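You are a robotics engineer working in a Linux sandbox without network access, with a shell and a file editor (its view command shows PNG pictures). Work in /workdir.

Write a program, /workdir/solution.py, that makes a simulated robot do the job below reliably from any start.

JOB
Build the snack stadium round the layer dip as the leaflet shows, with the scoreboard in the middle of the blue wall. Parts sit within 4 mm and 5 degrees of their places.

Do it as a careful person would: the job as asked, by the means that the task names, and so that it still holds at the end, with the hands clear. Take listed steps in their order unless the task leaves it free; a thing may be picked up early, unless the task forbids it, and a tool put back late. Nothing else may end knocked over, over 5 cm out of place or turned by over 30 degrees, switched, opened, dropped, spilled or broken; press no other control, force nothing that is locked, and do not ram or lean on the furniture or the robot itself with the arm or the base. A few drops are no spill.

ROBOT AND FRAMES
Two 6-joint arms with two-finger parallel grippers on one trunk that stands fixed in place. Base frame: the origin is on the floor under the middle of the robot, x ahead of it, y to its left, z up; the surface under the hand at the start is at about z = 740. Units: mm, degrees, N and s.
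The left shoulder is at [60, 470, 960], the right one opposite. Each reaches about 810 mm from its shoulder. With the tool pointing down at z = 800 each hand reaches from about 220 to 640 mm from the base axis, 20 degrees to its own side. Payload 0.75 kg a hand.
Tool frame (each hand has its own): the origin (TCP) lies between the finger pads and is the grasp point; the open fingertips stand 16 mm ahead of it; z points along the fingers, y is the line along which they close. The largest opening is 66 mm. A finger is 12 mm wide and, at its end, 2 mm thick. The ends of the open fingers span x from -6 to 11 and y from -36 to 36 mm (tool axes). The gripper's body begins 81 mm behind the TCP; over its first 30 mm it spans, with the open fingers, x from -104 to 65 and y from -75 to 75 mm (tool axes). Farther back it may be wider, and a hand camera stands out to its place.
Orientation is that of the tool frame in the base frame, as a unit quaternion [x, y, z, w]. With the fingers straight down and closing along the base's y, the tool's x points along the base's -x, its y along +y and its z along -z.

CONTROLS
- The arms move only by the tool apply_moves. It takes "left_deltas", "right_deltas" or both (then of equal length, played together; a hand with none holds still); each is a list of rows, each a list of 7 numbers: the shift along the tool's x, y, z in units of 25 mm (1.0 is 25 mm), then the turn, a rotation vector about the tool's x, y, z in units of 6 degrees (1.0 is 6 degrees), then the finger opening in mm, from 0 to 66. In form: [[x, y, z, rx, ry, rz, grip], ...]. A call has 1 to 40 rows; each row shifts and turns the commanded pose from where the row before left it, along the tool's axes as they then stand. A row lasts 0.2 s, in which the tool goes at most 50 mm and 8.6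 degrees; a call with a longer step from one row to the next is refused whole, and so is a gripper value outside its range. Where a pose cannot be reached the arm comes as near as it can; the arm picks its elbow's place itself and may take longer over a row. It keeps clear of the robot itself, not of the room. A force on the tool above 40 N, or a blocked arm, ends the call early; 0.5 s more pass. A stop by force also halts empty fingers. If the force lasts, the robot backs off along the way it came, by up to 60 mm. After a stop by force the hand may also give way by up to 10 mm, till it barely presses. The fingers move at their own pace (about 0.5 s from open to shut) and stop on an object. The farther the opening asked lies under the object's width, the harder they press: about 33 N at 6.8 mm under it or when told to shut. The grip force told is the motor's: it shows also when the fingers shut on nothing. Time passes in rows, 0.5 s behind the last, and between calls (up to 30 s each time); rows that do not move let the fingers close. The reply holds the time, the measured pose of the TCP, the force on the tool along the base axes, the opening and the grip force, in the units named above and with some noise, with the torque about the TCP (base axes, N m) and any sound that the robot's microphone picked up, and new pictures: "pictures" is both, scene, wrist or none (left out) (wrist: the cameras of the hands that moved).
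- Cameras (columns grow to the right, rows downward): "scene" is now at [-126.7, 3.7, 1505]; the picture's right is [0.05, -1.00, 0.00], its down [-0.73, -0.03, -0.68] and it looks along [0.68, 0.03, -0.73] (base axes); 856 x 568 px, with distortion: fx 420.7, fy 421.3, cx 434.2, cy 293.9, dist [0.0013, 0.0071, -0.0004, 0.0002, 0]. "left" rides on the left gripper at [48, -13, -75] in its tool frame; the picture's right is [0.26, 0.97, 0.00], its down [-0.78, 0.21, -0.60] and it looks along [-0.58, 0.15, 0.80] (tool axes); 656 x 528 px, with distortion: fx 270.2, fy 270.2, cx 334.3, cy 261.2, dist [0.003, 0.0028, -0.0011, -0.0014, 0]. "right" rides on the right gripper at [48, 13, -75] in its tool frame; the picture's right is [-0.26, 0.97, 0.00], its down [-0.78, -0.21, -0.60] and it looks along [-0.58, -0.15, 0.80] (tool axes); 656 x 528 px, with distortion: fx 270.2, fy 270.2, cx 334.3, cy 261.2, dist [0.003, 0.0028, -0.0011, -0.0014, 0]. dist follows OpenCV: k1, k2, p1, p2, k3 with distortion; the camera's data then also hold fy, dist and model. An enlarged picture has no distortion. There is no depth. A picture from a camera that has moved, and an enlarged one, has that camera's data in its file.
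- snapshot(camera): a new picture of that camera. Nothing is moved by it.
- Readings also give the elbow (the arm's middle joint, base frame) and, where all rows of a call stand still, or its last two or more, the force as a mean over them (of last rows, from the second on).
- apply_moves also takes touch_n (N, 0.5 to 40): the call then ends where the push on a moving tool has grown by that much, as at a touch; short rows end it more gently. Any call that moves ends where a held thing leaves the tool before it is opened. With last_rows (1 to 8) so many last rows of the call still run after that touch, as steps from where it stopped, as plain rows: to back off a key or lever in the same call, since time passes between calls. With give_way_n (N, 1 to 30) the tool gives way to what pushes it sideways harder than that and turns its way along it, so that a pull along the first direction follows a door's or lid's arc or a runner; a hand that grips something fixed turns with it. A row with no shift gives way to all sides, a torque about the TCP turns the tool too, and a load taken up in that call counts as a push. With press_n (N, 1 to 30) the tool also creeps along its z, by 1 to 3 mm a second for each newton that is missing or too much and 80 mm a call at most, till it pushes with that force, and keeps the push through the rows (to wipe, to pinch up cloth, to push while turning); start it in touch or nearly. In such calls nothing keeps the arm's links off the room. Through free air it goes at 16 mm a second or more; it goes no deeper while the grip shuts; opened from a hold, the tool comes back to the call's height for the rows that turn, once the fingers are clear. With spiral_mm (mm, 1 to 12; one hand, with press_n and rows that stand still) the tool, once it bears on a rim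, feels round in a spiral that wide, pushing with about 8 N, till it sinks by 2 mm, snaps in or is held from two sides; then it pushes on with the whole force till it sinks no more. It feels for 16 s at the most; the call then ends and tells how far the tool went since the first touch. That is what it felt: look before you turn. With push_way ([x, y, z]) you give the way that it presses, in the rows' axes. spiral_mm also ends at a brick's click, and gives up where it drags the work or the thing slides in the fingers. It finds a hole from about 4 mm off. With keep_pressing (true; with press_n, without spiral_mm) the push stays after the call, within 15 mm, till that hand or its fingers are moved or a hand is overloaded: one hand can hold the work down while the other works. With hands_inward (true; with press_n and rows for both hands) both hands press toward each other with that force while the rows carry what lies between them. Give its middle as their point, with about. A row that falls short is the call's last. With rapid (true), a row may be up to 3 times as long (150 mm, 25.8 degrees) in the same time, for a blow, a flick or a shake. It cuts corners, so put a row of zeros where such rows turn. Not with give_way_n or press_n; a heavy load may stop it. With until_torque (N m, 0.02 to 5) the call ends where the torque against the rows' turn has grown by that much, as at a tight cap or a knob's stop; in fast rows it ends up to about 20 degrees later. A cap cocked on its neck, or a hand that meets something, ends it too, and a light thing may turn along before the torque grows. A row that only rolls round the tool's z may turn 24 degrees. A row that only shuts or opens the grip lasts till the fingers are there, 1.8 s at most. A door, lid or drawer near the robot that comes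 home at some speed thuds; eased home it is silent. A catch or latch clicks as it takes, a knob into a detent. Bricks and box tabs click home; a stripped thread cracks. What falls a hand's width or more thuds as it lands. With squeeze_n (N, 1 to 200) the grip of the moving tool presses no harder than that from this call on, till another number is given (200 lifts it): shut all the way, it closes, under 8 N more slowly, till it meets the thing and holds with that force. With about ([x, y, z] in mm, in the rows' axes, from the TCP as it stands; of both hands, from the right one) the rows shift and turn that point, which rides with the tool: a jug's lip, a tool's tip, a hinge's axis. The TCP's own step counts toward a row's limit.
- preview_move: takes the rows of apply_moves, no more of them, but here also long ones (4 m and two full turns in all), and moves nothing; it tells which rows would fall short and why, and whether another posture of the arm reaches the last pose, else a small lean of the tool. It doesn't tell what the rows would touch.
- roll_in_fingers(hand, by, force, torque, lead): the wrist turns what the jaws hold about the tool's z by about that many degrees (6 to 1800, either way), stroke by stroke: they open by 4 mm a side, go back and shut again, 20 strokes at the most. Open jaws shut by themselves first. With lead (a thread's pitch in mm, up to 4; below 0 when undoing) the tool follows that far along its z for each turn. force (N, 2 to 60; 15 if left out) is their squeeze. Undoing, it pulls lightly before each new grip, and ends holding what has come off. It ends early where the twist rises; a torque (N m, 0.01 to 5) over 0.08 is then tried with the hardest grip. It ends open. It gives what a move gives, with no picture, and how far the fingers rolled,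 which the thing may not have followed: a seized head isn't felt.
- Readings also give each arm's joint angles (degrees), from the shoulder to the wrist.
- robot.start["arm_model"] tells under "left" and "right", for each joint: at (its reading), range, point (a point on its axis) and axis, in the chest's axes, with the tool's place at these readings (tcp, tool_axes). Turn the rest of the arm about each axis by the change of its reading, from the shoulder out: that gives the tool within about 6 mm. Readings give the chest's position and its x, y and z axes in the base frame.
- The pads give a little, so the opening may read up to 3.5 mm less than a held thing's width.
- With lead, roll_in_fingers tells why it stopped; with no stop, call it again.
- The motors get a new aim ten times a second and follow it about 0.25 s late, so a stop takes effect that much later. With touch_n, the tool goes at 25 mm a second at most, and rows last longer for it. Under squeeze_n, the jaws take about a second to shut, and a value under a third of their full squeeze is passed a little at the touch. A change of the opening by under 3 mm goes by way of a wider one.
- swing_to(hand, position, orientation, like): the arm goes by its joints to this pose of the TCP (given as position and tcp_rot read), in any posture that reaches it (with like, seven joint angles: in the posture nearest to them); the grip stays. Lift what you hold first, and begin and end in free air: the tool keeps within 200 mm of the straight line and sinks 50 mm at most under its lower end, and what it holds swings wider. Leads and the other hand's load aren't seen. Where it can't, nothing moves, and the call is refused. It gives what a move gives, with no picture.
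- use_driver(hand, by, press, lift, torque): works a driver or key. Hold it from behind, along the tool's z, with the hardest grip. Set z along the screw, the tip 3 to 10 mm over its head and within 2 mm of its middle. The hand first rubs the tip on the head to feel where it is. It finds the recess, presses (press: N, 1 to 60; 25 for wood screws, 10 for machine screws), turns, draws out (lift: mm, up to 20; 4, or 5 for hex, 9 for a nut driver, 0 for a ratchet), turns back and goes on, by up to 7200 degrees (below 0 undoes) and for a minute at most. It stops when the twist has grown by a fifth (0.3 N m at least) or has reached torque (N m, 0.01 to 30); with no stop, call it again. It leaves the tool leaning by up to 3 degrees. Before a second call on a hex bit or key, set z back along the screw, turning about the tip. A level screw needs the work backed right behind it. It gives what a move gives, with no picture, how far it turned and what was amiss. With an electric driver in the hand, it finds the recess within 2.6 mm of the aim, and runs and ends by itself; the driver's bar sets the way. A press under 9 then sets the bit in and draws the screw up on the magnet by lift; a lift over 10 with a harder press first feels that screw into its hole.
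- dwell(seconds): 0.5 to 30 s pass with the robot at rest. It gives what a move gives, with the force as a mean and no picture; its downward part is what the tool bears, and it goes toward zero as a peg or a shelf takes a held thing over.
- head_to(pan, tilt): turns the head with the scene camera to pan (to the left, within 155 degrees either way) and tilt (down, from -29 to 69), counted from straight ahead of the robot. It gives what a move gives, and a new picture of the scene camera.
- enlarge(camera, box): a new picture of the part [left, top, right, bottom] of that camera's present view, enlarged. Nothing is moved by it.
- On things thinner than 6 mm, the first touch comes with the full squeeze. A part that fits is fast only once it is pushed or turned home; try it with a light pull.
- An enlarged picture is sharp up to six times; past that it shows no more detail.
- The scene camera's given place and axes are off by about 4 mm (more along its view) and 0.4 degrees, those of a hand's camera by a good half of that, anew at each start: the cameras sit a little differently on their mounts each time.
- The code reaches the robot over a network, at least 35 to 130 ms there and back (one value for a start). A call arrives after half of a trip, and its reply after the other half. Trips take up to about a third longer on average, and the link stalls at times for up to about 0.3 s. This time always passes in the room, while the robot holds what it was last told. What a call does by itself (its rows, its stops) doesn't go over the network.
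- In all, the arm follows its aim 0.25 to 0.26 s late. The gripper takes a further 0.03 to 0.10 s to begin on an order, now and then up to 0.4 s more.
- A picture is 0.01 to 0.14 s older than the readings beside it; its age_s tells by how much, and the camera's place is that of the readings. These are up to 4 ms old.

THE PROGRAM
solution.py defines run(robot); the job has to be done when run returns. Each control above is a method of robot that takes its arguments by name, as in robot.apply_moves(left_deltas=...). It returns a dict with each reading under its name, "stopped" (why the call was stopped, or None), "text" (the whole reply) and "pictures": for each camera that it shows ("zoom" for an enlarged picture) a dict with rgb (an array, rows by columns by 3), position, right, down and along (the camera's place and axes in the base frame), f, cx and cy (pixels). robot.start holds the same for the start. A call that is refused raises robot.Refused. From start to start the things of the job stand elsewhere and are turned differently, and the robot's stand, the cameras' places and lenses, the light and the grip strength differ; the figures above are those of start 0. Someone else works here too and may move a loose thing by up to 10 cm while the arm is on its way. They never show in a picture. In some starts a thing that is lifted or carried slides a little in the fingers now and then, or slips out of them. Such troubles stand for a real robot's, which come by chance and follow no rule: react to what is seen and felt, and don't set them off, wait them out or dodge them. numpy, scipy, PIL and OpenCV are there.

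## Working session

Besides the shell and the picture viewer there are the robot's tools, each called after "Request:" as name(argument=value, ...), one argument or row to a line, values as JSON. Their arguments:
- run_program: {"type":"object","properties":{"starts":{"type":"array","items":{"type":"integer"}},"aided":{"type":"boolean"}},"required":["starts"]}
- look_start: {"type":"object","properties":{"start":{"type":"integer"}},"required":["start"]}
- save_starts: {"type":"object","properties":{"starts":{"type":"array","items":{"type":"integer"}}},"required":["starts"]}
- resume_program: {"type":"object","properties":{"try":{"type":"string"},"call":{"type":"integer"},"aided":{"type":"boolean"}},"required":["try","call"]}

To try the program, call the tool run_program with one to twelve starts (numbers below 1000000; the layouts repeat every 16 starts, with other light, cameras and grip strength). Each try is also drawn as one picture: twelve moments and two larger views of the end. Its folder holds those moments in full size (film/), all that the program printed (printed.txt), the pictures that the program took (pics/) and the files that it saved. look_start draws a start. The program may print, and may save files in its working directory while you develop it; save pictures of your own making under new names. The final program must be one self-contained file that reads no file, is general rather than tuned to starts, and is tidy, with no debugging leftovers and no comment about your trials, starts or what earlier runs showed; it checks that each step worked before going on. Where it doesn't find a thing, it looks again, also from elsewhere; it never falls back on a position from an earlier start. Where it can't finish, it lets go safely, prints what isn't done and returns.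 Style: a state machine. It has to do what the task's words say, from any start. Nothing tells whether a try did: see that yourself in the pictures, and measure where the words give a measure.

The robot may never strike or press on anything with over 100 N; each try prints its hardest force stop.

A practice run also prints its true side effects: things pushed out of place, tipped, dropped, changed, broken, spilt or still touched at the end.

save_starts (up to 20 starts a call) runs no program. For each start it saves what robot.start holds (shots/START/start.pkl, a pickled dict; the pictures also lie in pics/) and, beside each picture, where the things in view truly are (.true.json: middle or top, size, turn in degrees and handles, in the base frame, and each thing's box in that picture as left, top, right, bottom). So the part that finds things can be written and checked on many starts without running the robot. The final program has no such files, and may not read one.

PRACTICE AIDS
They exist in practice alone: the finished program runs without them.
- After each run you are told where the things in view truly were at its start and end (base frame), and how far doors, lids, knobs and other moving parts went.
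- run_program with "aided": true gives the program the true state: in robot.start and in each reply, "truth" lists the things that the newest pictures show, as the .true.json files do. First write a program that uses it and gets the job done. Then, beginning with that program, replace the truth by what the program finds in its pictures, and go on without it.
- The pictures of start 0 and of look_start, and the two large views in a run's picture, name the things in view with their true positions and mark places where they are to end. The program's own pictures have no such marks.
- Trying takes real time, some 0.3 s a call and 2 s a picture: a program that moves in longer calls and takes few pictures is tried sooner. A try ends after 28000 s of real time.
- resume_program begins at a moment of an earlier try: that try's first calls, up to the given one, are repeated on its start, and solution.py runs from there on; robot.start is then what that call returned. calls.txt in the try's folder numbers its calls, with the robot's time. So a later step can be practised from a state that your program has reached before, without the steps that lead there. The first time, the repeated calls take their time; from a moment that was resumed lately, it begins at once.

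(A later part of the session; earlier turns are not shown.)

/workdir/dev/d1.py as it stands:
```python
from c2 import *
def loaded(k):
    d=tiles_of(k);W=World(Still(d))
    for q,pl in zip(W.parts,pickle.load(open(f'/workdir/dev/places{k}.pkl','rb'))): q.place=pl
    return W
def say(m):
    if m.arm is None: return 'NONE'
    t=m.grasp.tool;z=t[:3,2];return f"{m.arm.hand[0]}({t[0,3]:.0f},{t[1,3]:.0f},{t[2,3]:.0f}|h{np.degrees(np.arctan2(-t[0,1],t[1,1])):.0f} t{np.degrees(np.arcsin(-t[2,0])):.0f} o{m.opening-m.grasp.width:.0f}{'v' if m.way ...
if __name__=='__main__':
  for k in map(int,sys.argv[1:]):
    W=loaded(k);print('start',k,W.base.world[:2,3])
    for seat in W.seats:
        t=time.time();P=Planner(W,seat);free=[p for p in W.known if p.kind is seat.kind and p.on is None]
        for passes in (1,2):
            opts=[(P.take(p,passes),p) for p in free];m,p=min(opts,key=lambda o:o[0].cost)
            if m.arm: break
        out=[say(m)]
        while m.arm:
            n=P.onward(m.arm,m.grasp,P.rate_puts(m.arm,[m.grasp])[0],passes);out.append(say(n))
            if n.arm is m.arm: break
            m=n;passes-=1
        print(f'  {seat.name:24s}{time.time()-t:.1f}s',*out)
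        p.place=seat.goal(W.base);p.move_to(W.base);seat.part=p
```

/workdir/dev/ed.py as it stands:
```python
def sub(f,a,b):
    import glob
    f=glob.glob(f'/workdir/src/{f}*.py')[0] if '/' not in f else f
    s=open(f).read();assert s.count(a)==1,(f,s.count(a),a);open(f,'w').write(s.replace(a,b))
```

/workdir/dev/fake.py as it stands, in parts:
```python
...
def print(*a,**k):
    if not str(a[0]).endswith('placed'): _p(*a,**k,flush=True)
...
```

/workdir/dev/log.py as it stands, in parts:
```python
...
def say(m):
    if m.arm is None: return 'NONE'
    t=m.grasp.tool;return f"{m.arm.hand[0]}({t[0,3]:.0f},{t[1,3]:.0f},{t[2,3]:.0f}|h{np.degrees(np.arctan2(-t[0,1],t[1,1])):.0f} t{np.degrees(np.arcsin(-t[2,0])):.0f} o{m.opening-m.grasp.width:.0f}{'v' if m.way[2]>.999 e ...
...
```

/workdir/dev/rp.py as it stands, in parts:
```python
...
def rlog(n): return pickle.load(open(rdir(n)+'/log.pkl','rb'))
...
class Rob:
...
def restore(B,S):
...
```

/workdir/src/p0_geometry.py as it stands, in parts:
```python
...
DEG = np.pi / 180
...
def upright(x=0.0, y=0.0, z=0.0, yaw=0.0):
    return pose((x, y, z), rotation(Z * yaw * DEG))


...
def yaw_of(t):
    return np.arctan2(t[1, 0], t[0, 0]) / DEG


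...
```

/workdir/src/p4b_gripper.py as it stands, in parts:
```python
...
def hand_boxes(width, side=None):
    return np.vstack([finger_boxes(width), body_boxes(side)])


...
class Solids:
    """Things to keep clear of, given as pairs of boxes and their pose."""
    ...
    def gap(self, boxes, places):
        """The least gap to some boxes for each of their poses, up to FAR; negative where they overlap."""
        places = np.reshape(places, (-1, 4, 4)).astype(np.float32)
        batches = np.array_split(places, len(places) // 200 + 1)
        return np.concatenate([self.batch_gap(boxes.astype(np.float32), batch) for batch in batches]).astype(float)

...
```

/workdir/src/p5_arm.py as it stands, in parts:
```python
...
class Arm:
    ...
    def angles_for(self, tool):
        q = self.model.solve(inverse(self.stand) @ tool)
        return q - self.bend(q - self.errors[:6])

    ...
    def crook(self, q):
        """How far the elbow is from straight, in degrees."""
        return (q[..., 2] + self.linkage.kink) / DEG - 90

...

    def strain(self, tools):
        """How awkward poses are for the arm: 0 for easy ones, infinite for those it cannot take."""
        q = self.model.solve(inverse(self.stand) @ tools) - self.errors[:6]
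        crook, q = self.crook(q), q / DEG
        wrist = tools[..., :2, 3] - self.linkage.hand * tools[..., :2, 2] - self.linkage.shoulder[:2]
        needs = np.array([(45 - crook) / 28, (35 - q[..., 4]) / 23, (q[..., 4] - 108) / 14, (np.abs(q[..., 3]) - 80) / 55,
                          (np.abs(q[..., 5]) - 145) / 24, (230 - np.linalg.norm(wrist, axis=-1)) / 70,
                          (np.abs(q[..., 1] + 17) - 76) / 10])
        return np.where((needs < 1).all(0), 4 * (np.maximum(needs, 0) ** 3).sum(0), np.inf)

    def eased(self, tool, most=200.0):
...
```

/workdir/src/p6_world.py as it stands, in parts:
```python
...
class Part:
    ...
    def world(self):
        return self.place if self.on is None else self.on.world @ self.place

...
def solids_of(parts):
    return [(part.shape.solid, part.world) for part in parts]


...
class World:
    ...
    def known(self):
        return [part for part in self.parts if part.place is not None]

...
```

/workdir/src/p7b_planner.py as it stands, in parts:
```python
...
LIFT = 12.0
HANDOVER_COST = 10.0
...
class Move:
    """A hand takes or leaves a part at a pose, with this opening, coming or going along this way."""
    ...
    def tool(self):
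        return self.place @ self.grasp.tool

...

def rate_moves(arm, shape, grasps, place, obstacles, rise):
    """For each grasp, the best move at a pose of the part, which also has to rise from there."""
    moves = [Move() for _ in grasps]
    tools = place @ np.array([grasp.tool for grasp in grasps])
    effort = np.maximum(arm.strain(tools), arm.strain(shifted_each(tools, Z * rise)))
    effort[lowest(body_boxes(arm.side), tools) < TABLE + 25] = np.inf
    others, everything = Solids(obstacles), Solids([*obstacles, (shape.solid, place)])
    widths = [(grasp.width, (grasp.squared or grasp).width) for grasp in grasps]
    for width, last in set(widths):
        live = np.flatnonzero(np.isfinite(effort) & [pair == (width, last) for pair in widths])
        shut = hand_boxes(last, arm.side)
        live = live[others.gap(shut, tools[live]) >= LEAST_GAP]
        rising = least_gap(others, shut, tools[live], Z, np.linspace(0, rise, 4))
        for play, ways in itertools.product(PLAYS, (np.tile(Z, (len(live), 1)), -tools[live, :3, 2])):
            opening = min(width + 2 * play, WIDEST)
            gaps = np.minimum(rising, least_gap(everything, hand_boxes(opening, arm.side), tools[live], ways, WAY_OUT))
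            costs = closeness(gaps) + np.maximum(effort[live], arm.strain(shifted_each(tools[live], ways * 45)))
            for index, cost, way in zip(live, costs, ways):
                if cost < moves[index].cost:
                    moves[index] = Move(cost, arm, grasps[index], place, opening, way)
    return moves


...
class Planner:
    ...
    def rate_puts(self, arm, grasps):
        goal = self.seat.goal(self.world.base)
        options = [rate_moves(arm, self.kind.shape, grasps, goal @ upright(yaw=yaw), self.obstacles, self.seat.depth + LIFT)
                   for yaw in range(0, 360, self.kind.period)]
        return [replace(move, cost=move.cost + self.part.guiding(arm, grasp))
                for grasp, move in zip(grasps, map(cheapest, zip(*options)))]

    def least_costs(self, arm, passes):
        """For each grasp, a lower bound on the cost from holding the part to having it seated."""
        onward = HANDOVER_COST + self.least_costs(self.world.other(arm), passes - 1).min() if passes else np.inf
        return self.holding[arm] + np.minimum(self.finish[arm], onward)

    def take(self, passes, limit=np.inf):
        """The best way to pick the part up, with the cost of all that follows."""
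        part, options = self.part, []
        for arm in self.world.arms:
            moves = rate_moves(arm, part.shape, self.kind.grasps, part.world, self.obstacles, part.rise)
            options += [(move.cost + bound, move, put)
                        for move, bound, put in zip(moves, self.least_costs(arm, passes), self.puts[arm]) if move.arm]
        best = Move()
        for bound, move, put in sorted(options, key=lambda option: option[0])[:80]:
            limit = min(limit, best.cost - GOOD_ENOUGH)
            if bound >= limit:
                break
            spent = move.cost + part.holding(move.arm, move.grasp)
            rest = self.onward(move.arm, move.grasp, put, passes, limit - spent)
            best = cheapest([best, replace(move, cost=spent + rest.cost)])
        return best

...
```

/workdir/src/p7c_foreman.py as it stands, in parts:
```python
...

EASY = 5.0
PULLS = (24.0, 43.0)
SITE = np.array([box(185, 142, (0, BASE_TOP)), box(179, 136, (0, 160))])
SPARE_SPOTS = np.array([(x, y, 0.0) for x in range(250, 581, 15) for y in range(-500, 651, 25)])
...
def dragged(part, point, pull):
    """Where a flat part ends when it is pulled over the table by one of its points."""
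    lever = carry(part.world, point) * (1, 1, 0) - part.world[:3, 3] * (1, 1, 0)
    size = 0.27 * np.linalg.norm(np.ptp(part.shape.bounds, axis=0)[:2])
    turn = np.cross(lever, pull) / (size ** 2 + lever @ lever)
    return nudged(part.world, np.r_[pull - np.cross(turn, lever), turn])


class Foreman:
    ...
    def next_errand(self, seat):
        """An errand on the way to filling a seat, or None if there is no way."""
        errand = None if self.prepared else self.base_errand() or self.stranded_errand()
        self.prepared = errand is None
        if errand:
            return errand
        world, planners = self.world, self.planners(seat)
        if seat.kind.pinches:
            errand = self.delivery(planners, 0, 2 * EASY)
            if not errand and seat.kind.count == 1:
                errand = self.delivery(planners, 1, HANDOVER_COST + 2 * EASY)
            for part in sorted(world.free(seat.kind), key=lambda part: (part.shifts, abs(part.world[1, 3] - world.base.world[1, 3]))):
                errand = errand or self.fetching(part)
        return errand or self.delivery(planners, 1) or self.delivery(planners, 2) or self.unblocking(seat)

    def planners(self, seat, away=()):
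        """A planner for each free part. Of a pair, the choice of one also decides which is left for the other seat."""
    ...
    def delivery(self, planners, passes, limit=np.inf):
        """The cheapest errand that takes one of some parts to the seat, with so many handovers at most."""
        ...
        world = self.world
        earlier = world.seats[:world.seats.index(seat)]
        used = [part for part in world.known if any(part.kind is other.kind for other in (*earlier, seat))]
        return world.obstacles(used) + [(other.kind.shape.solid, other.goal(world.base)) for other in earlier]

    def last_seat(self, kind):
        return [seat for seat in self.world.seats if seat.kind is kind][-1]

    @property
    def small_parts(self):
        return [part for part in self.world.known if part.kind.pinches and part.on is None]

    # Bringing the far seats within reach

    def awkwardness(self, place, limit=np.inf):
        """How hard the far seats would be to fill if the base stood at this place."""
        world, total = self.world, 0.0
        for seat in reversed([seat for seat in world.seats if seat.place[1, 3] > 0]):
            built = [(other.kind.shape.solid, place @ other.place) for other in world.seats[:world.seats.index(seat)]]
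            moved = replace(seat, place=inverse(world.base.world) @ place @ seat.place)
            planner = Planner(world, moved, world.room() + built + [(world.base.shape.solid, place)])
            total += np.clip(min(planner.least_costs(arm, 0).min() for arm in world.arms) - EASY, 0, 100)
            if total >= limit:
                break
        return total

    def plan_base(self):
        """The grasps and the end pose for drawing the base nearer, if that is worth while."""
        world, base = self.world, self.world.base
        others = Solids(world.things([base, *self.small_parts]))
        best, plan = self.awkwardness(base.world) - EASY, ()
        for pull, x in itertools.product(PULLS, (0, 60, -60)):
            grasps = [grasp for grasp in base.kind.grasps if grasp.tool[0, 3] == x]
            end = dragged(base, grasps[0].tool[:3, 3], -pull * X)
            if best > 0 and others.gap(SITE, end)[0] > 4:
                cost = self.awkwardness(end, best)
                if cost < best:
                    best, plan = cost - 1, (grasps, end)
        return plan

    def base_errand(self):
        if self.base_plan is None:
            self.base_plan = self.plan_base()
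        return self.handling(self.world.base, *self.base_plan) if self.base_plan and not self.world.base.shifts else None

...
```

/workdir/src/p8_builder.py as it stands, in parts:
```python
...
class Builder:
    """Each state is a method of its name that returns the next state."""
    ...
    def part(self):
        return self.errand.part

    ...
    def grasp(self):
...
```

```bash
cd /workdir/dev; export OMP_NUM_THREADS=1; cat > t.py <<'E'
from rp import *
import sys
L=rlog('021_start22')
B=Builder(Rob(L['start']));restore(B,L['states'][74]);W=B.world
seat=W.next_seat
P=B.foreman.planners(seat)[0];part=P.part
goal=seat.goal(W.base);print(goal[:3,3])
S=Solids(P.obstacles)
for arm in W.arms:
  for g in part.kind.grasps:
    if abs(g.tool[0,3])==60 and g.tool[2,3]==43:
        T=goal@g.tool;st=arm.strain(T)
        if np.isfinite(st): print(say(Move(0,arm,g,goal,50,Z)),round(float(st),1),(arm.angles_for(T)/DEG).round(),round(arm.crook(arm.angles_for(T))),S.gap(hand_boxes(46,arm.side),T).round(1),S.gap(hand_boxes(50,arm.side),T).round(1),[round(float(Solids(solids_of([p])).gap(hand_boxes(50,arm.side),T)[0]),1) for p in W.known[:4]])
E
python3 t.py; sed -n 1,200p ../src/p4b*.py
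```

```text
[532.64  40.99 749.  ]
l(-60,0,43|h-0 t10 o4v)0.0 0.2 [-37.  59.  46.  -5.  69.  53.] 34 [3.5] [2.2] [13.3, 25.0, 25.0, 2.2]
l(-60,0,43|h-0 t20 o4v)0.0 0.0 [-35.  54.  57. -16.  58.  62.] 46 [3.5] [1.5] [12.6, 25.0, 25.0, 1.5]
l(-60,0,43|h-0 t30 o4v)0.0 0.0 [-32.  52.  65. -29.  51.  74.] 54 [3.3] [1.4] [12.5, 25.0, 25.0, 1.4]
l(-60,0,43|h-0 t40 o4v)0.0 0.0 [-29.  51.  71. -46.  47.  90.] 60 [0.9] [0.9] [13.0, 25.0, 25.0, 0.9]
l(-60,0,43|h-0 t50 o4v)0.0 0.0 [-27.  52.  75. -62.  48. 106.] 64 [0.3] [-1.3] [14.0, 25.0, 25.0, -1.3]
l(-60,0,43|h-0 t60 o4v)0.0 0.0 [-25.  54.  77. -77.  52. 119.] 66 [-6.6] [-6.6] [11.9, 25.0, 25.0, -1.7]
l(-60,0,43|h180 t-40 o4v)0.0 0.0 [-29.  51.  71. -46.  47. -90.] 60 [0.9] [0.9] [15.4, 25.0, 25.0, 0.9]
l(-60,0,43|h180 t-30 o4v)0.0 0.0 [ -32.   52.   65.  -29.   51. -106.] 54 [1.5] [1.4] [14.4, 25.0, 25.0, 1.4]
l(-60,0,43|h180 t-20 o4v)0.0 0.0 [ -35.   54.   57.  -16.   58. -118.] 46 [3.5] [1.5] [13.9, 25.0, 25.0, 1.5]
l(-60,0,43|h180 t-10 o4v)0.0 0.2 [ -37.   59.   46.   -5.   69. -127.] 34 [3.5] [2.6] [13.9, 25.0, 25.0, 2.6]
r(60,0,43|h-0 t-40 o4v)0.0 0.1 [34. 61. 51. 42. 53. 97.] 39 [2.1] [0.8] [15.4, 25.0, 25.0, 0.8]
r(60,0,43|h-0 t-30 o4v)0.0 1.2 [ 36.  64.  41.  27.  61. 111.] 30 [2.8] [0.8] [14.4, 25.0, 25.0, 0.8]
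r(60,0,43|h180 t30 o4v)0.0 1.2 [ 36.  64.  41.  27.  61. -69.] 30 [2.8] [0.8] [12.5, 25.0, 25.0, 0.8]
r(60,0,43|h180 t40 o4v)0.0 0.1 [ 34.  61.  51.  42.  53. -83.] 39 [2.1] [0.8] [13.0, 25.0, 25.0, 0.8]
r(60,0,43|h180 t50 o4v)0.0 0.0 [ 32.  60.  57.  58.  51. -98.] 45 [0.2] [0.2] [14.0, 25.0, 25.0, 0.2]
r(60,0,43|h180 t60 o4v)0.0 0.1 [  30.   62.   60.   74.   53. -112.] 49 [-0.4] [-1.4] [11.9, 25.0, 25.0, -1.4]
# ---------------------------------------------------------------------------
# The gripper's outline, in the tool's frame, and gaps between boxes
# ---------------------------------------------------------------------------

WIDEST = 66.0
FAR = 25.0

# Sections through a finger: z, its range in x, and its range in y outside the pad.
FINGER = np.array([[-80, -23, 21, 4, 40], [-65, -24, 23, 4, 33], [-57, -27, 29, 3.5, 30], [-50, -25, 28, 3, 28],
                   [-40, -20, 21, 2.5, 24], [-10, -11, 13.5, 0.5, 12], [16.5, -3, 7, 0, 2.5]])
FINGER_CUTS = [-80, -57, -40, -28, -18, -10, -3, 4, 11, 16.5]


def corners_of(block):
    return np.array(list(itertools.product(*np.transpose(block))), float)


def finger_pieces(width):
    """Convex pieces of both fingers, each as the eight corners of a warped box."""
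    return [np.array([(x, side * (width / 2 + y), z) for z, *spans in pair for x in spans[:2] for y in spans[2:]])
            for side in (-1, 1) for pair in zip(FINGER, FINGER[1:])]


def finger_boxes(width):
    back, front, inner, outer = (np.interp(FINGER_CUTS, FINGER[:, 0], column) for column in FINGER.T[1:])
    boxes = np.stack([np.column_stack([pick(x[:-1], x[1:]), pick(y[:-1], y[1:]) + width / 2, z]) for pick, x, y, z in
                      ((np.minimum, back, inner, FINGER_CUTS[:-1]), (np.maximum, front, outer, FINGER_CUTS[1:]))], 1)
    return np.vstack([boxes, np.sort(boxes * (1, -1, 1), 1)])


def body_boxes(side=None):
    """The rail, the neck, the wrist, the bulky mount and the hand camera, of one hand or of either."""
    camera = (-26, 26) if side is None else sorted((-side, -side * 26))
    return np.array([[(-37, -77, -103), (29, 77, -74)], [(-38, -28, -175), (24, 28, -103)],
                     [(-38, -42, -232), (34, 42, -175)], [(-113, -25, -143), (-38, 25, -95)],
                     [(29, camera[0], -94), (63, camera[1], -71)]], float)


def hand_boxes(width, side=None):
    return np.vstack([finger_boxes(width), body_boxes(side)])


def lowest(boxes, places):
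    """The height of the lowest corner of some boxes, for each of their poses."""
    up = places[..., 2, :3]
    return places[..., 2, 3] + (up @ boxes.mean(1).T - np.abs(up) @ np.ptp(boxes, axis=1).T / 2).min(-1)


class Solids:
    """Things to keep clear of, given as pairs of boxes and their pose."""

    def __init__(self, items):
        items = list(items)
        self.half = np.vstack([np.ptp(boxes, axis=1) / 2 for boxes, _ in items]).astype(np.float32)
        self.axes = np.vstack([np.tile(place[:3, :3], (len(boxes), 1, 1)) for boxes, place in items]).astype(np.float32)
        middle = np.vstack([carry(place, boxes.mean(1)) for boxes, place in items])
        self.middle = np.einsum("ki,kij->kj", middle, self.axes).astype(np.float32)

    def gap(self, boxes, places):
        """The least gap to some boxes for each of their poses, up to FAR; negative where they overlap."""
        places = np.reshape(places, (-1, 4, 4)).astype(np.float32)
        batches = np.array_split(places, len(places) // 200 + 1)
        return np.concatenate([self.batch_gap(boxes.astype(np.float32), batch) for batch in batches]).astype(float)

    def offsets(self, points, chosen):
        """From the middles of the chosen solids to points, in each solid's axes; and the squared distances from the solids."""
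        into = self.axes[chosen].transpose(1, 0, 2).reshape(3, -1)
        offsets = (points.reshape(-1, 3) @ into).reshape(*points.shape[:-1], len(chosen), 3) - self.middle[chosen]
        outside = np.maximum(np.abs(offsets) - self.half[chosen], 0)
        return offsets, outside ** 2 @ np.ones(3, np.float32)

    def batch_gap(self, boxes, places):
        """Separating axes, for the pairs of boxes that cheaper tests leave over."""
        half, result = np.ptp(boxes, axis=1) / 2, np.full(len(places), FAR, np.float32)
        middles = boxes.mean(1) @ places[:, :3, :3].transpose(0, 2, 1) + places[:, None, :3, 3]
        radii = np.linalg.norm(half, axis=1) + FAR
        reach = (np.linalg.norm(boxes.mean(1) - boxes.mean((0, 1)), axis=1) + radii).max()
        near = np.flatnonzero((self.offsets(middles.mean(1), np.arange(len(self.half)))[1] < reach ** 2).any(0))
        offsets, distances = self.offsets(middles, near)
        which, mine, theirs = np.nonzero(distances < radii[:, None] ** 2)
        turn = (self.axes[near].transpose(0, 2, 1) @ places[:, None, :3, :3])[which, theirs]
        t, a, b, size = offsets[which, mine, theirs], self.half[near][theirs], half[mine], np.abs(turn)
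        faces = np.maximum(np.abs(t) - a - np.einsum("nij,nj->ni", size, b),
                           np.abs(np.einsum("ni,nij->nj", t, turn)) - b - np.einsum("ni,nij->nj", a, size))
        faces = np.maximum(np.maximum(faces[:, 0], faces[:, 1]), faces[:, 2])
        which, t, a, b, turn, size, faces = (values[faces < FAR] for values in (which, t, a, b, turn, size, faces))
        one, two = [1, 2, 0], [2, 0, 1]
        edges = (np.abs(t[:, two, None] * turn[:, one] - t[:, one, None] * turn[:, two])
                 - a[:, one, None] * size[:, two] - a[:, two, None] * size[:, one]
                 - b[:, None, one] * size[:, :, two] - b[:, None, two] * size[:, :, one])
        edges = np.where(size < 0.999, edges / np.sqrt(np.maximum(1 - size ** 2, 1e-6)), -np.inf)
        np.minimum.at(result, which, np.maximum(faces, edges.reshape(-1, 9).max(1)))
        return result
```

```bash
cd /workdir/dev; export OMP_NUM_THREADS=1; cat > e.py <<'E'
from ed import sub
sub('p7b','LEAST_GAP = 1.5\n','LEAST_GAP = 0.3\n')
sub('p7b','(np.maximum(8 - gap, 0) / 3) ** 2)','(np.maximum(8 - gap, 0) / 3) ** 2 + 6 * np.maximum(1.5 - gap, 0))')
E
python3 e.py; cd ..; for s in 24 27; do grep -E "ERRAND|>>>" runs/021_start$s/log.txt | cut -c1-150 | head -40; done
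```

```text
ERRAND corner post[656. 136.]->aside cpu7 l(0,0,74|h-90 t30 o16z)2.4
ERRAND dip dish[ 346. -389.]->dip dish cpu4 r(72,0,57|h-90 t-0 o16v)0.6
>>> dip dish: placed
ERRAND blue tray[ 540. -389.]->blue tray cpu3 r(-15,0,43|h-0 t30 o16z)7.0
>>> LIFT: the right arm stopped: stopped in row 8 (right hand): the held thing left the tool; the commanded pose is now the measured one
ERRAND blue tray[ 540. -391.]->blue tray cpu3 r(0,0,43|h-0 t30 o16z)7.6
>>> blue tray: placed
ERRAND red tray[ 460. -370.]->red tray cpu6 r(0,0,43|h-0 t-0 o16v)4.9
>>> red tray: placed
ERRAND white tray[ 615. -330.]->white tray cpu15 r(-30,0,33|h180 t-30 o16z)13.9
>>> white tray: placed
ERRAND black tray[ 617. -478.]->black tray cpu4 r(0,0,39|h-0 t-0 o16v)2.2
>>> black tray: placed
ERRAND goal post[356. 226.]->left goal post cpu11 l(0,-25,82|h90 t20 o16z)3.5
>>> left goal post: placed
ERRAND goal post[451. 213.]->right goal post cpu5 l(0,25,82|h90 t-0 o16v)15.9
>>> BACK_OFF: the goal post does not go into its place
>>> right goal post: placed
ERRAND corner post[290.  -1.]->far left corner post cpu3 l(0,0,74|h-0 t30 o16z)2.8
>>> far left corner post: placed
ERRAND corner post[ 280. -127.]->far right corner post cpu4 r(0,0,46|h180 t20 o16z)0.1
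>>> far right corner post: placed
ERRAND corner post[464. 494.]->near left corner post cpu7 l(0,0,46|h-90 t20 o16z)0.1
>>> near left corner post: placed
ERRAND corner post[526. 491.]->aside cpu6 l(0,0,36|h-0 t-0 o16v)0.0
ERRAND corner post[279.  48.]->near right corner post cpu4 r(0,0,46|h90 t20 o16z)0.1
>>> near right corner post: placed
ERRAND blue wall[462. 359.]->blue wall cpu2 l(20,0,50|h-0 t-20 o10v)16.2
>>> blue wall: placed
ERRAND red wall[459. 394.]->red wall cpu4 l(-20,0,58|h-0 t10 o16z)1.5
>>> red wall: placed
ERRAND white wall[464. 327.]->left white wall cpu35 l(0,0,58|h-0 t10 o16z)1.0
>>> left white wall: placed
ERRAND white wall[466. 292.]->right white wall cpu14 l(20,0,50|h-0 t-30 o16v)13.2
>>> right white wall: placed
ERRAND scoreboard[738. 191.]->aside cpu2 l(42,0,36|h180 t40 o16z)2.1
ERRAND scoreboard[310. 149.]->scoreboard cpu2 r(0,0,47|h-0 t50 o16v)4.8
>>> scoreboard: placed
ERRAND pennant[567. 197.]->left pennant cpu8 l(0,0,55|h-0 t50 o16z)1.8
>>> left pennant: placed
ERRAND corner post[682.  57.]->aside cpu8 l(2,4,78|h-120 t55 o16v)7.5 pinch
ERRAND dip dish[ 323. -375.]->dip dish cpu6 r(72,0,57|h90 t-0 o16v)0.6
>>> dip dish: placed
ERRAND blue tray[ 535. -377.]->blue tray cpu3 r(-15,0,43|h-0 t30 o16z)7.9
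>>> blue tray: placed
ERRAND red tray[ 444. -357.]->red tray cpu5 r(0,0,39|h-0 t10 o16z)4.7
>>> red tray: placed
ERRAND white tray[ 618. -332.]->white tray cpu25 r(-15,0,39|h180 t-20 o10z)17.7
>>> white tray: placed
ERRAND black tray[ 623. -465.]->black tray cpu4 r(0,0,39|h-0 t-0 o10v)3.5
>>> black tray: placed
ERRAND goal post[370. 180.]->left goal post cpu17 l(0,-25,82|h90 t20 o16z)3.3
>>> left goal post: placed
ERRAND goal post[465. 180.]->right goal post cpu5 l(0,25,82|h90 t-50 o16v)14.8
>>> right goal post: placed
ERRAND corner post[620. 249.]->aside cpu4 l(0,0,74|h-90 t10 o16z)0.5
ERRAND corner post[340. 290.]->aside cpu8 l(0,0,46|h-0 t-0 o16v)0.0
ERRAND corner post[419. 479.]->aside cpu7 l(0,0,46|h180 t-0 o16v)0.0
ERRAND corner post[280. -76.]->aside cpu7 r(0,0,36|h90 t-0 o16v)0.0
ERRAND corner post[279. -27.]->aside cpu9 r(0,0,36|h180 t-0 o16v)0.0
ERRAND corner post[279.  22.]->aside cpu8 l(0,0,36|h180 t-0 o16v)0.0
ERRAND corner post[ 281. -177.]->aside cpu7 r(0,0,36|h-0 t-0 o16v)0.0
ERRAND corner post[297. -49.]->far left corner post cpu5 l(0,0,74|h-0 t30 o16z)10.7
ERRAND corner post[281. 100.]->far left corner post cpu5 l(0,0,74|h-0 t30 o16z)10.6
>>> ALIGN: the left arm stopped: stopped in row 4 (left hand): the force on the tool passed its limit at 40 N (the readings are from after the stop); 
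>>> ALIGN: the left arm stopped: stopped in row 4 (left hand): the force on the tool passed its limit at 40 N (the readings are from after the stop); 
>>> ALIGN: the left arm stopped: stopped in row 4 (left hand): the force on the tool passed its limit at 40 N (the readings are from after the stop); 
>>> ALIGN: the left arm stopped: stopped in row 5 (left hand): the force on the tool passed its limit at 40 N (the readings are from after the stop); 
>>> far left corner post: placed
ERRAND corner post[282.  23.]->far right corner post cpu6 r(0,0,46|h90 t20 o16z)0.1
>>> far right corner post: placed
ERRAND corner post[283. -97.]->near left corner post cpu7 l(0,0,46|h-90 t20 o16z)0.1
>>> near left corner post: placed
ERRAND corner post[ 281. -148.]->near right corner post cpu3 r(0,0,46|h90 t20 o16z)0.1
>>> near right corner post: placed
ERRAND blue wall[500. 377.]->blue wall cpu1 l(0,0,50|h180 t-10 o10z)20.8
>>> blue wall: placed
ERRAND red wall[505. 413.]->red wall cpu4 l(20,0,58|h180 t10 o16z)1.3
>>> red wall: placed
```

View /workdir/shots/11/pics/000_scene.png

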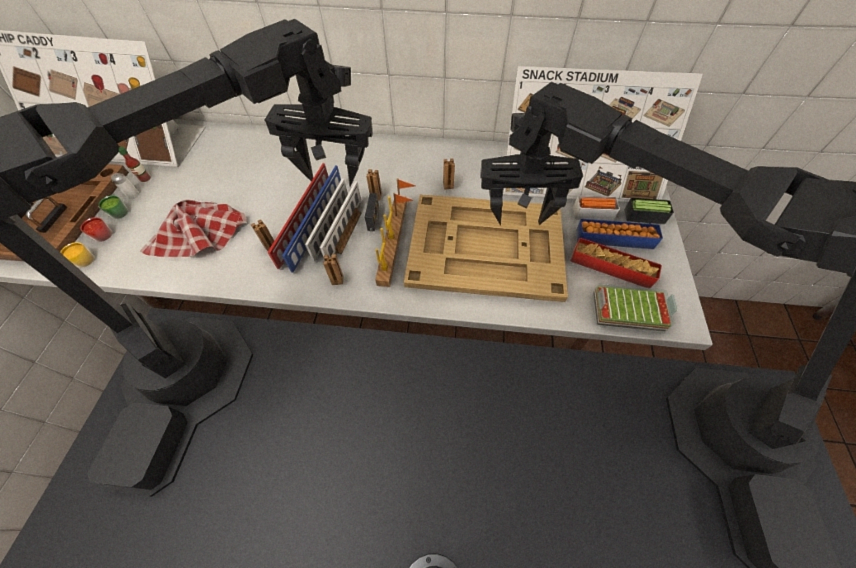

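```bash
cd /workdir/dev; export OMP_NUM_THREADS=1; cat > t.py <<'E'
from rp import *
import sys
for s in (16,17,18,19,21,22,23,24,25,26,27,28):
    try: L=rlog(f'021_start{s}')
    except Exception as e: print(s,e);continue
    B=Builder(Rob(L['start']));restore(B,L['states'][min(L['states'])]);W=B.world;F=B.foreman;base=W.base
    others=[p for p in W.known if p is not base and p not in F.small_parts]
    print(s,'base',base.world[:2,3].round(),round(yaw_of(base.world),1),'awk %.1f'%F.awkwardness(base.world))
    for pull, x in itertools.product(PULLS, (0, 60, -60)):
        grasps = [grasp for grasp in base.kind.grasps if grasp.tool[0, 3] == x]
        end = dragged(base, grasps[0].tool[:3, 3], -pull * X)
        g={p.name:Solids(solids_of([p])).gap(SITE,end)[0] for p in others};n=min(g,key=g.get)
        if s in(22,24,27): print('   ',pull,x,n,round(g[n],1),'awk %.1f'%F.awkwardness(end))
    pl=F.plan_base();print('   plan',pl and (pl[0][0].tool[0,3],pl[1][:2,3].round()), 'errand',(e:=F.base_errand()) and e.part.name)
E
python3 t.py
```

```text
16 base [481. -60.] -90.1 awk 3.7
   plan () errand None
17 base [483.  48.] -89.8 awk 9.6
   plan (np.float64(0.0), array([459.,  48.])) errand base
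18 base [483. -64.] -87.9 awk 23.3
   plan (np.float64(60.0), array([445., -74.])) errand base
19 base [481.  -9.] -89.8 awk 18.1
   plan (np.float64(60.0), array([459., -14.])) errand base
21 base [482. -51.] -90.0 awk 7.9
   plan (np.float64(60.0), array([443., -60.])) errand corner post
22 base [449.  38.] -88.0 awk 1.8
    24.0 0 leaflet 25.0 awk 0.8
    24.0 60 leaflet 25.0 awk 1.6
    24.0 -60 leaflet 25.0 awk 0.6
    43.0 0 leaflet 25.0 awk 0.1
    43.0 60 leaflet 25.0 awk 1.0
    43.0 -60 leaflet 25.0 awk 0.0
   plan () errand None
23 base [433.  -2.] -89.5 awk 1.9
   plan () errand None
24 base [478. -57.] -89.8 awk 2.1
    24.0 0 leaflet 25.0 awk 1.5
    24.0 60 leaflet 25.0 awk 1.0
    24.0 -60 pennant 18.9 awk 1.8
    43.0 0 leaflet 25.0 awk 0.4
    43.0 60 red tray 20.8 awk 0.0
    43.0 -60 pennant 10.4 awk 1.6
   plan () errand None
25 base [500. -57.] -91.7 awk 109.8
   plan (np.float64(0.0), array([476., -57.])) errand base
26 base [489. -71.] -90.0 awk 7.8
   plan (np.float64(0.0), array([446., -71.])) errand corner post
27 base [478. -55.] -90.1 awk 4.4
    24.0 0 pennant 9.5 awk 1.7
    24.0 60 red tray 13.8 awk 1.5
    24.0 -60 pennant -1.0 awk 1.9
    43.0 0 pennant 13.0 awk 0.7
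    43.0 60 red tray 8.2 awk 0.1
    43.0 -60 holder 14.0 awk 1.7
   plan () errand None
28 base [493. -61.] -89.5 awk 16.8
   plan (np.float64(60.0), array([454., -71.])) errand base
```

```bash
cd /workdir/dev; export OMP_NUM_THREADS=1; grep -n "LEAST_GAP =" ../src/*.py; cat > t.py <<'E'
from rp import *
import sys
for s in (18,19,23,24,25,26,27,28):
    L=rlog(f'021_start{s}');B=Builder(Rob(L['start']));W=B.world
    rows=[(c,st,h,W.arms[h=='right'].crook(aims[-1]),W.arms[h=='right'].crook(aims).min(),W.arms[h=='right'].crook(q),F) for c,st,h,aims,q0,q,load,t,F,le in L['sends']]
    low=[r for r in rows if r[4]<21]
    by={}
    for r in low: by.setdefault((r[1],r[2][0],r[0]//40),[]).append(r)
    print(s,len(low))
    for k,v in by.items(): print('   ',k[:2],v[0][0],len(v),'aim %.1f min %.1f got %.1f..%.1f'%(min(r[3] for r in v),min(r[4] for r in v),min(r[5] for r in v),max(r[5] for r in v)),'F %.0f'%max(np.linalg.norm(r[6]) for r in v))
E
python3 t.py | head -90
```

```text
../src/p7b_planner.py:5:LEAST_GAP = 0.3
18 10
    ('CARRY', 'l') 100 1 aim 62.2 min 19.2 got 62.2..62.2 F 16
    ('CARRY', 'r') 186 2 aim 19.7 min 19.7 got 20.5..31.7 F 27
    ('PUSH', 'r') 318 1 aim 20.6 min 20.6 got 22.1..22.1 F 10
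    ('RELEASE', 'r') 321 3 aim 20.4 min 20.4 got 20.7..22.0 F 9
    ('APPROACH', 'r') 326 1 aim 29.4 min 19.0 got 30.1..30.1 F 6
    ('CARRY', 'r') 340 1 aim 66.7 min 20.1 got 66.8..66.8 F 17
    ('CARRY', 'r') 1235 1 aim 31.4 min 20.3 got 31.9..31.9 F 31
19 25
    ('MEET', 'r') 176 1 aim 58.5 min 18.5 got 58.9..58.9 F 14
    ('CARRY', 'l') 401 1 aim 20.0 min 20.0 got 20.6..20.6 F 26
    ('CARRY', 'l') 533 2 aim 7.8 min 7.8 got 11.4..19.8 F 28
    ('ALIGN', 'l') 540 13 aim 7.2 min 7.2 got 7.1..10.8 F 25
    ('PECK', 'l') 556 1 aim 7.4 min 7.4 got 12.1..12.1 F 16
    ('PUSH', 'l') 560 1 aim 8.1 min 8.1 got 13.3..13.3 F 5
    ('RELEASE', 'l') 564 3 aim 12.7 min 12.7 got 11.9..39.8 F 28
    ('CARRY', 'r') 605 2 aim 20.5 min 19.3 got 20.5..22.0 F 9
    ('MEET', 'l') 964 1 aim 54.3 min 19.9 got 54.3..54.3 F 7
23 7
    ('CARRY', 'l') 72 1 aim 45.0 min 18.9 got 45.6..45.6 F 10
    ('CARRY', 'r') 140 1 aim 20.2 min 20.2 got 20.6..20.6 F 28
    ('MEET', 'r') 215 1 aim 54.6 min 19.6 got 55.3..55.3 F 10
    ('CARRY', 'l') 467 2 aim 19.4 min 19.4 got 19.3..38.3 F 24
    ('CARRY', 'l') 697 1 aim 21.9 min 20.6 got 21.9..21.9 F 6
    ('CARRY', 'l') 903 1 aim 21.9 min 19.5 got 20.1..20.1 F 12
24 19
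    ('CARRY', 'l') 53 1 aim 38.8 min 20.6 got 39.4..39.4 F 28
    ('CARRY', 'r') 142 2 aim 20.7 min 20.7 got 21.8..27.9 F 28
    ('MEET', 'r') 218 1 aim 55.7 min 19.7 got 56.9..56.9 F 11
    ('CARRY', 'l') 672 1 aim 20.6 min 20.6 got 18.8..18.8 F 4
    ('CARRY', 'r') 985 2 aim 19.2 min 19.2 got 19.5..21.7 F 26
    ('ALIGN', 'r') 992 3 aim 20.3 min 19.7 got 18.3..19.8 F 25
    ('CARRY', 'r') 1281 4 aim 18.5 min 18.5 got 14.9..19.6 F 35
    ('ALIGN', 'r') 1296 5 aim 21.0 min 16.7 got 17.2..21.0 F 34
25 77
    ('CALIBRATE', 'l') 20 2 aim 19.4 min 19.4 got 20.1..79.2 F 12
    ('CARRY', 'r') 137 2 aim 20.4 min 20.4 got 20.0..28.7 F 28
    ('MEET', 'r') 214 1 aim 58.7 min 19.8 got 58.4..58.4 F 24
    ('CARRY', 'l') 603 1 aim 23.0 min 20.1 got 24.8..24.8 F 6
    ('RELEASE', 'l') 650 1 aim 20.8 min 20.8 got 22.7..22.7 F 9
    ('APPROACH', 'l') 653 1 aim 77.6 min 19.7 got 78.4..78.4 F 13
    ('CARRY', 'r') 876 1 aim 20.8 min 20.8 got 20.3..20.3 F 28
    ('ALIGN', 'r') 903 6 aim 19.3 min 19.3 got 16.8..19.1 F 27
    ('PECK', 'r') 911 1 aim 19.6 min 19.6 got 19.6..19.6 F 5
    ('BACK_OFF', 'r') 920 2 aim 20.5 min 20.5 got 18.8..18.9 F 13
    ('ALIGN', 'r') 924 3 aim 20.9 min 19.5 got 20.1..20.8 F 35
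    ('CARRY', 'r') 1231 2 aim 21.4 min 19.9 got 20.3..23.7 F 12
    ('CARRY', 'l') 1281 2 aim 15.7 min 15.7 got 21.7..23.0 F 27
    ('ALIGN', 'l') 1288 29 aim 17.1 min 17.1 got 21.2..23.8 F 27
    ('ALIGN', 'l') 1320 22 aim 17.1 min 17.1 got 21.2..23.9 F 31
    ('PECK', 'l') 1348 1 aim 18.7 min 18.7 got 23.8..23.8 F 5
26 22
    ('CALIBRATE', 'l') 20 2 aim 20.3 min 20.3 got 20.1..79.1 F 23
    ('APPROACH', 'l') 85 1 aim 26.3 min 20.5 got 25.2..25.2 F 5
    ('CARRY', 'l') 99 1 aim 116.6 min 20.6 got 116.8..116.8 F 11
    ('CARRY', 'r') 196 2 aim 20.5 min 19.9 got 22.1..32.7 F 5
    ('CARRY', 'r') 266 2 aim 19.4 min 19.4 got 19.9..27.1 F 26
    ('CARRY', 'l') 701 1 aim 35.7 min 20.6 got 35.4..35.4 F 6
    ('GRASP', 'r') 858 2 aim 21.7 min 20.7 got 19.0..19.9 F 9
    ('RECOVER', 'r') 862 2 aim 20.6 min 20.6 got 18.4..18.4 F 14
    ('GRASP', 'r') 881 5 aim 20.9 min 19.7 got 17.9..19.3 F 24
    ('RECOVER', 'r') 886 2 aim 19.8 min 19.8 got 17.4..17.5 F 16
    ('MEET', 'l') 998 1 aim 75.3 min 20.4 got 74.9..74.9 F 17
    ('CARRY', 'r') 1268 1 aim 36.7 min 20.6 got 35.3..35.3 F 10
27 165
    ('CARRY', 'l') 53 1 aim 41.7 min 19.8 got 42.1..42.1 F 28
    ('CARRY', 'r') 123 2 aim 20.1 min 20.1 got 21.0..29.3 F 25
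    ('CARRY', 'l') 512 1 aim 25.9 min 21.0 got 26.4..26.4 F 22
    ('CARRY', 'l') 738 2 aim 14.4 min 14.4 got 12.4..18.0 F 18
    ('ALIGN', 'l') 745 15 aim 15.7 min 13.8 got 12.6..15.8 F 32
    ('ALIGN', 'l') 760 31 aim 16.6 min 14.9 got 12.5..17.4 F 30
    ('ALIGN', 'l') 800 29 aim 15.4 min 15.3 got 11.6..14.7 F 32
    ('PECK', 'l') 812 1 aim 16.2 min 16.2 got 14.3..14.3 F 15
    ('BACK_OFF', 'l') 816 1 aim 16.2 min 16.2 got 15.9..15.9 F 32
    ('ALIGN', 'l') 840 24 aim 11.7 min 11.7 got 6.8..15.0 F 29
    ('RECOVER', 'l') 870 1 aim 21.4 min 9.5 got 22.7..22.7 F 32
    ('CARRY', 'l') 886 3 aim 10.1 min 8.4 got 9.0..20.2 F 24
    ('ALIGN', 'l') 890 2 aim 7.8 min 7.8 got 6.0..6.9 F 15
    ('RECOVER', 'l') 891 2 aim 20.7 min 9.3 got 21.6..22.2 F 30
    ('CARRY', 'l') 928 1 aim 9.8 min 9.8 got 10.1..10.1 F 24
    ('ALIGN', 'l') 932 1 aim 8.1 min 8.1 got 7.7..7.7 F 22
    ('RECOVER', 'l') 933 1 aim 20.3 min 10.0 got 19.5..19.5 F 7
    ('CARRY', 'l') 993 2 aim 19.3 min 19.3 got 20.1..20.7 F 26
    ('ALIGN', 'l') 1000 31 aim 20.9 min 19.9 got 20.8..23.0 F 34
    ('ALIGN', 'l') 1042 9 aim 20.9 min 20.9 got 20.5..22.0 F 21
    ('PECK', 'l') 1051 1 aim 20.9 min 20.9 got 21.8..21.8 F 23
    ('PUSH', 'l') 1055 1 aim 19.8 min 19.8 got 20.9..20.9 F 29
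    ('RELEASE', 'l') 1059 2 aim 20.1 min 20.1 got 20.3..20.6 F 24
    ('CARRY', 'r') 1265 1 aim 19.5 min 19.5 got 18.8..18.8 F 24
28 10
```

```bash
cd /workdir/dev; export OMP_NUM_THREADS=1; cat > e.py <<'E'
from ed import sub
sub('p5_','''    def strain(self, tools):
        """How awkward poses are for the arm: 0 for easy ones, infinite for those it cannot take."""
''','''    def strain(self, tools, fine=False):
        """How awkward poses are for the arm: 0 for easy ones, infinite for those it cannot take.

        Fine work needs a well bent elbow."""
''')
sub('p5_','''        return np.where((needs < 1).all(0), 4 * (np.maximum(needs, 0) ** 3).sum(0), np.inf)
''','''        cost = 4 * (np.maximum(needs, 0) ** 3).sum(0) + fine * (np.maximum(30 - crook, 0) / 4) ** 2
        return np.where((needs < 1).all(0), cost, np.inf)
''')
sub('p7b','def rate_moves(arm, shape, grasps, place, obstacles, rise):','def rate_moves(arm, shape, grasps, place, obstacles, rise, fine=False):')
sub('p7b','effort = np.maximum(arm.strain(tools), ','effort = np.maximum(arm.strain(tools, fine), ')
sub('p7b','''        options = [rate_moves(arm, self.kind.shape, grasps, goal @ upright(yaw=yaw), self.obstacles, self.seat.depth + LIFT)
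''','''        options = [rate_moves(arm, self.kind.shape, grasps, goal @ upright(yaw=yaw), self.obstacles, self.seat.depth + LIFT, True)
''')
sub('p7c','''            errand = self.delivery(planners, 0, 2 * EASY)
            if not errand and seat.kind.count == 1:
                errand = self.delivery(planners, 1, HANDOVER_COST + 2 * EASY)
''','''            fair = 2 * EASY + min((planner.least_cost for planner in planners), default=0)
            errand = self.delivery(planners, 0, fair)
            if not errand and seat.kind.count == 1:
                errand = self.delivery(planners, 1, fair + HANDOVER_COST)
''')
sub('p7c','''total += np.clip(min(planner.least_costs(arm, 0).min() for arm in world.arms) - EASY, 0, 100)''','''total += min(planner.least_cost, 100)''')
sub('p7c','''self.awkwardness(base.world) - EASY, ()''','''self.awkwardness(base.world) - WORTH_A_DRAG, ()''')
sub('p7c','''EASY = 5.0
''','''EASY = 5.0
WORTH_A_DRAG = 3.0
''')
sub('p7b','''    def take(self, passes''','''    @property
    def least_cost(self):
        return min(self.least_costs(arm, 0).min() for arm in self.world.arms)

    def take(self, passes''')
E
python3 e.py
cat > t.py <<'E'
from rp import *
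import sys
for s in (16,17,18,19,21,22,23,24,25,26,27,28):
    try: L=rlog(f'021_start{s}')
    except Exception as e: print(s,e);continue
    B=Builder(Rob(L['start']));restore(B,L['states'][min(L['states'])]);W=B.world;F=B.foreman;base=W.base
    others=[p for p in W.known if p is not base and p not in F.small_parts]
    print(s,'base',base.world[:2,3].round(),round(yaw_of(base.world),1),'awk %.1f'%F.awkwardness(base.world),end=' | ')
    for pull, x in itertools.product(PULLS, (0, 60, -60)):
        grasps = [grasp for grasp in base.kind.grasps if grasp.tool[0, 3] == x]
        end = dragged(base, grasps[0].tool[:3, 3], -pull * X)
        g={p.name:Solids(solids_of([p])).gap(SITE,end)[0] for p in others};n=min(g,key=g.get)
        print('%.1f'%F.awkwardness(end)+('' if g[n]>4 else '('+n[:4]+')'),end=' ')
    t=time.time();pl=F.plan_base();t=time.time()-t;print('   plan',pl and (int(pl[0][0].tool[0,3]),pl[1][:2,3].round()), 'errand',(e:=F.base_errand()) and e.part.name,round(t))
E
python3 t.py
```

```text
Still running in the background as job /tmp/bash_jobs.1000/a28d9a816e0f (pid 10920).
```

```bash
cat /tmp/bash_jobs.1000/a28d9a816e0f/stdout /tmp/bash_jobs.1000/a28d9a816e0f/stderr; cat /tmp/bash_jobs.1000/a28d9a816e0f/rc; ps aux --sort=-%cpu | head -5; free -m
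```

```text
16 base [481. -60.] -90.1 awk 18.6 | 12.1 11.5 13.8 9.4 8.9 12.4(penn)    plan (0, array([438., -60.])) errand corner post 16
17 base [483.  48.] -89.8 awk 26.1 | 13.6 17.7 13.0 10.7 14.5 10.2    plan (0, array([440.,  48.])) errand base 8
18 base [483. -64.] -87.9 awk 43.0 | 15.6 14.2 25.7 11.2 10.5 17.0    plan (0, array([440., -65.])) errand base 12
19 base [481.  -9.] -89.8 awk 37.6 | 17.6 14.8 25.1 12.7 11.4 14.0    plan (60, array([442., -18.])) errand corner post 14
21 base [482. -51.] -90.0 awk 23.8 | 13.0 12.4 15.4 10.0 9.6 13.3    plan (0, array([439., -51.])) errand corner post 19
22 base [449.  38.] -88.0 awk 12.0 | 9.5 10.8 8.9 8.1 10.0 7.6    plan (-60, array([409.,  47.])) errand base 28
23 base [433.  -2.] -89.5 awk 12.2 | 10.1 9.2 10.6 8.5 7.6 8.5    plan (0, array([390.,  -2.])) errand base 30
24 base [478. -57.] -89.8 awk 16.7 | 11.6 11.3 13.4 9.1 9.2 11.8    plan (0, array([435., -57.])) errand corner post 14
25 base [500. -57.] -91.7 awk 128.7 | 16.6 114.9 19.7 11.8 28.6 15.3    plan (0, array([457., -57.])) errand corner post 7
26 base [489. -71.] -90.0 awk 26.1 | 13.2 13.3 15.4 10.0 10.3 13.1    plan (0, array([446., -71.])) errand corner post 12
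27 base [478. -55.] -90.1 awk 19.5 | 12.3 11.9 14.2(penn) 9.6 9.1 12.7    plan (0, array([435., -55.])) errand base 9
28 base [493. -61.] -89.5 awk 38.6 | 16.1 15.4 25.4 12.0 11.8 17.7    plan (0, array([450., -61.])) errand base 7
0
USER       PID %CPU %MEM    VSZ   RSS TTY      STAT START   TIME COMMAND
root         1  0.6  0.3  67756 14792 ?        S<Ll Dec22   4:36 /process_api --firecracker-init --addr 0.0.0.0:2024 --max-ws-buffer-size 32768 --block-local-connections --log-vsock-port 5002 --control-vsock-port 5001 --listen-vsock-port 2024 --tcp-readiness-only --auth-required
root     23130  0.3  0.0      0     0 ?        I    06:32   0:21 [kdamond.0]
root     25317  0.0  0.0      0     0 ?        I    06:52   0:01 [kworker/0:0-virtio_vsock]
               total        used        free      shared  buff/cache   available
Mem:            3987         335        3728          13          94        3651
Swap:              0           0           0
```

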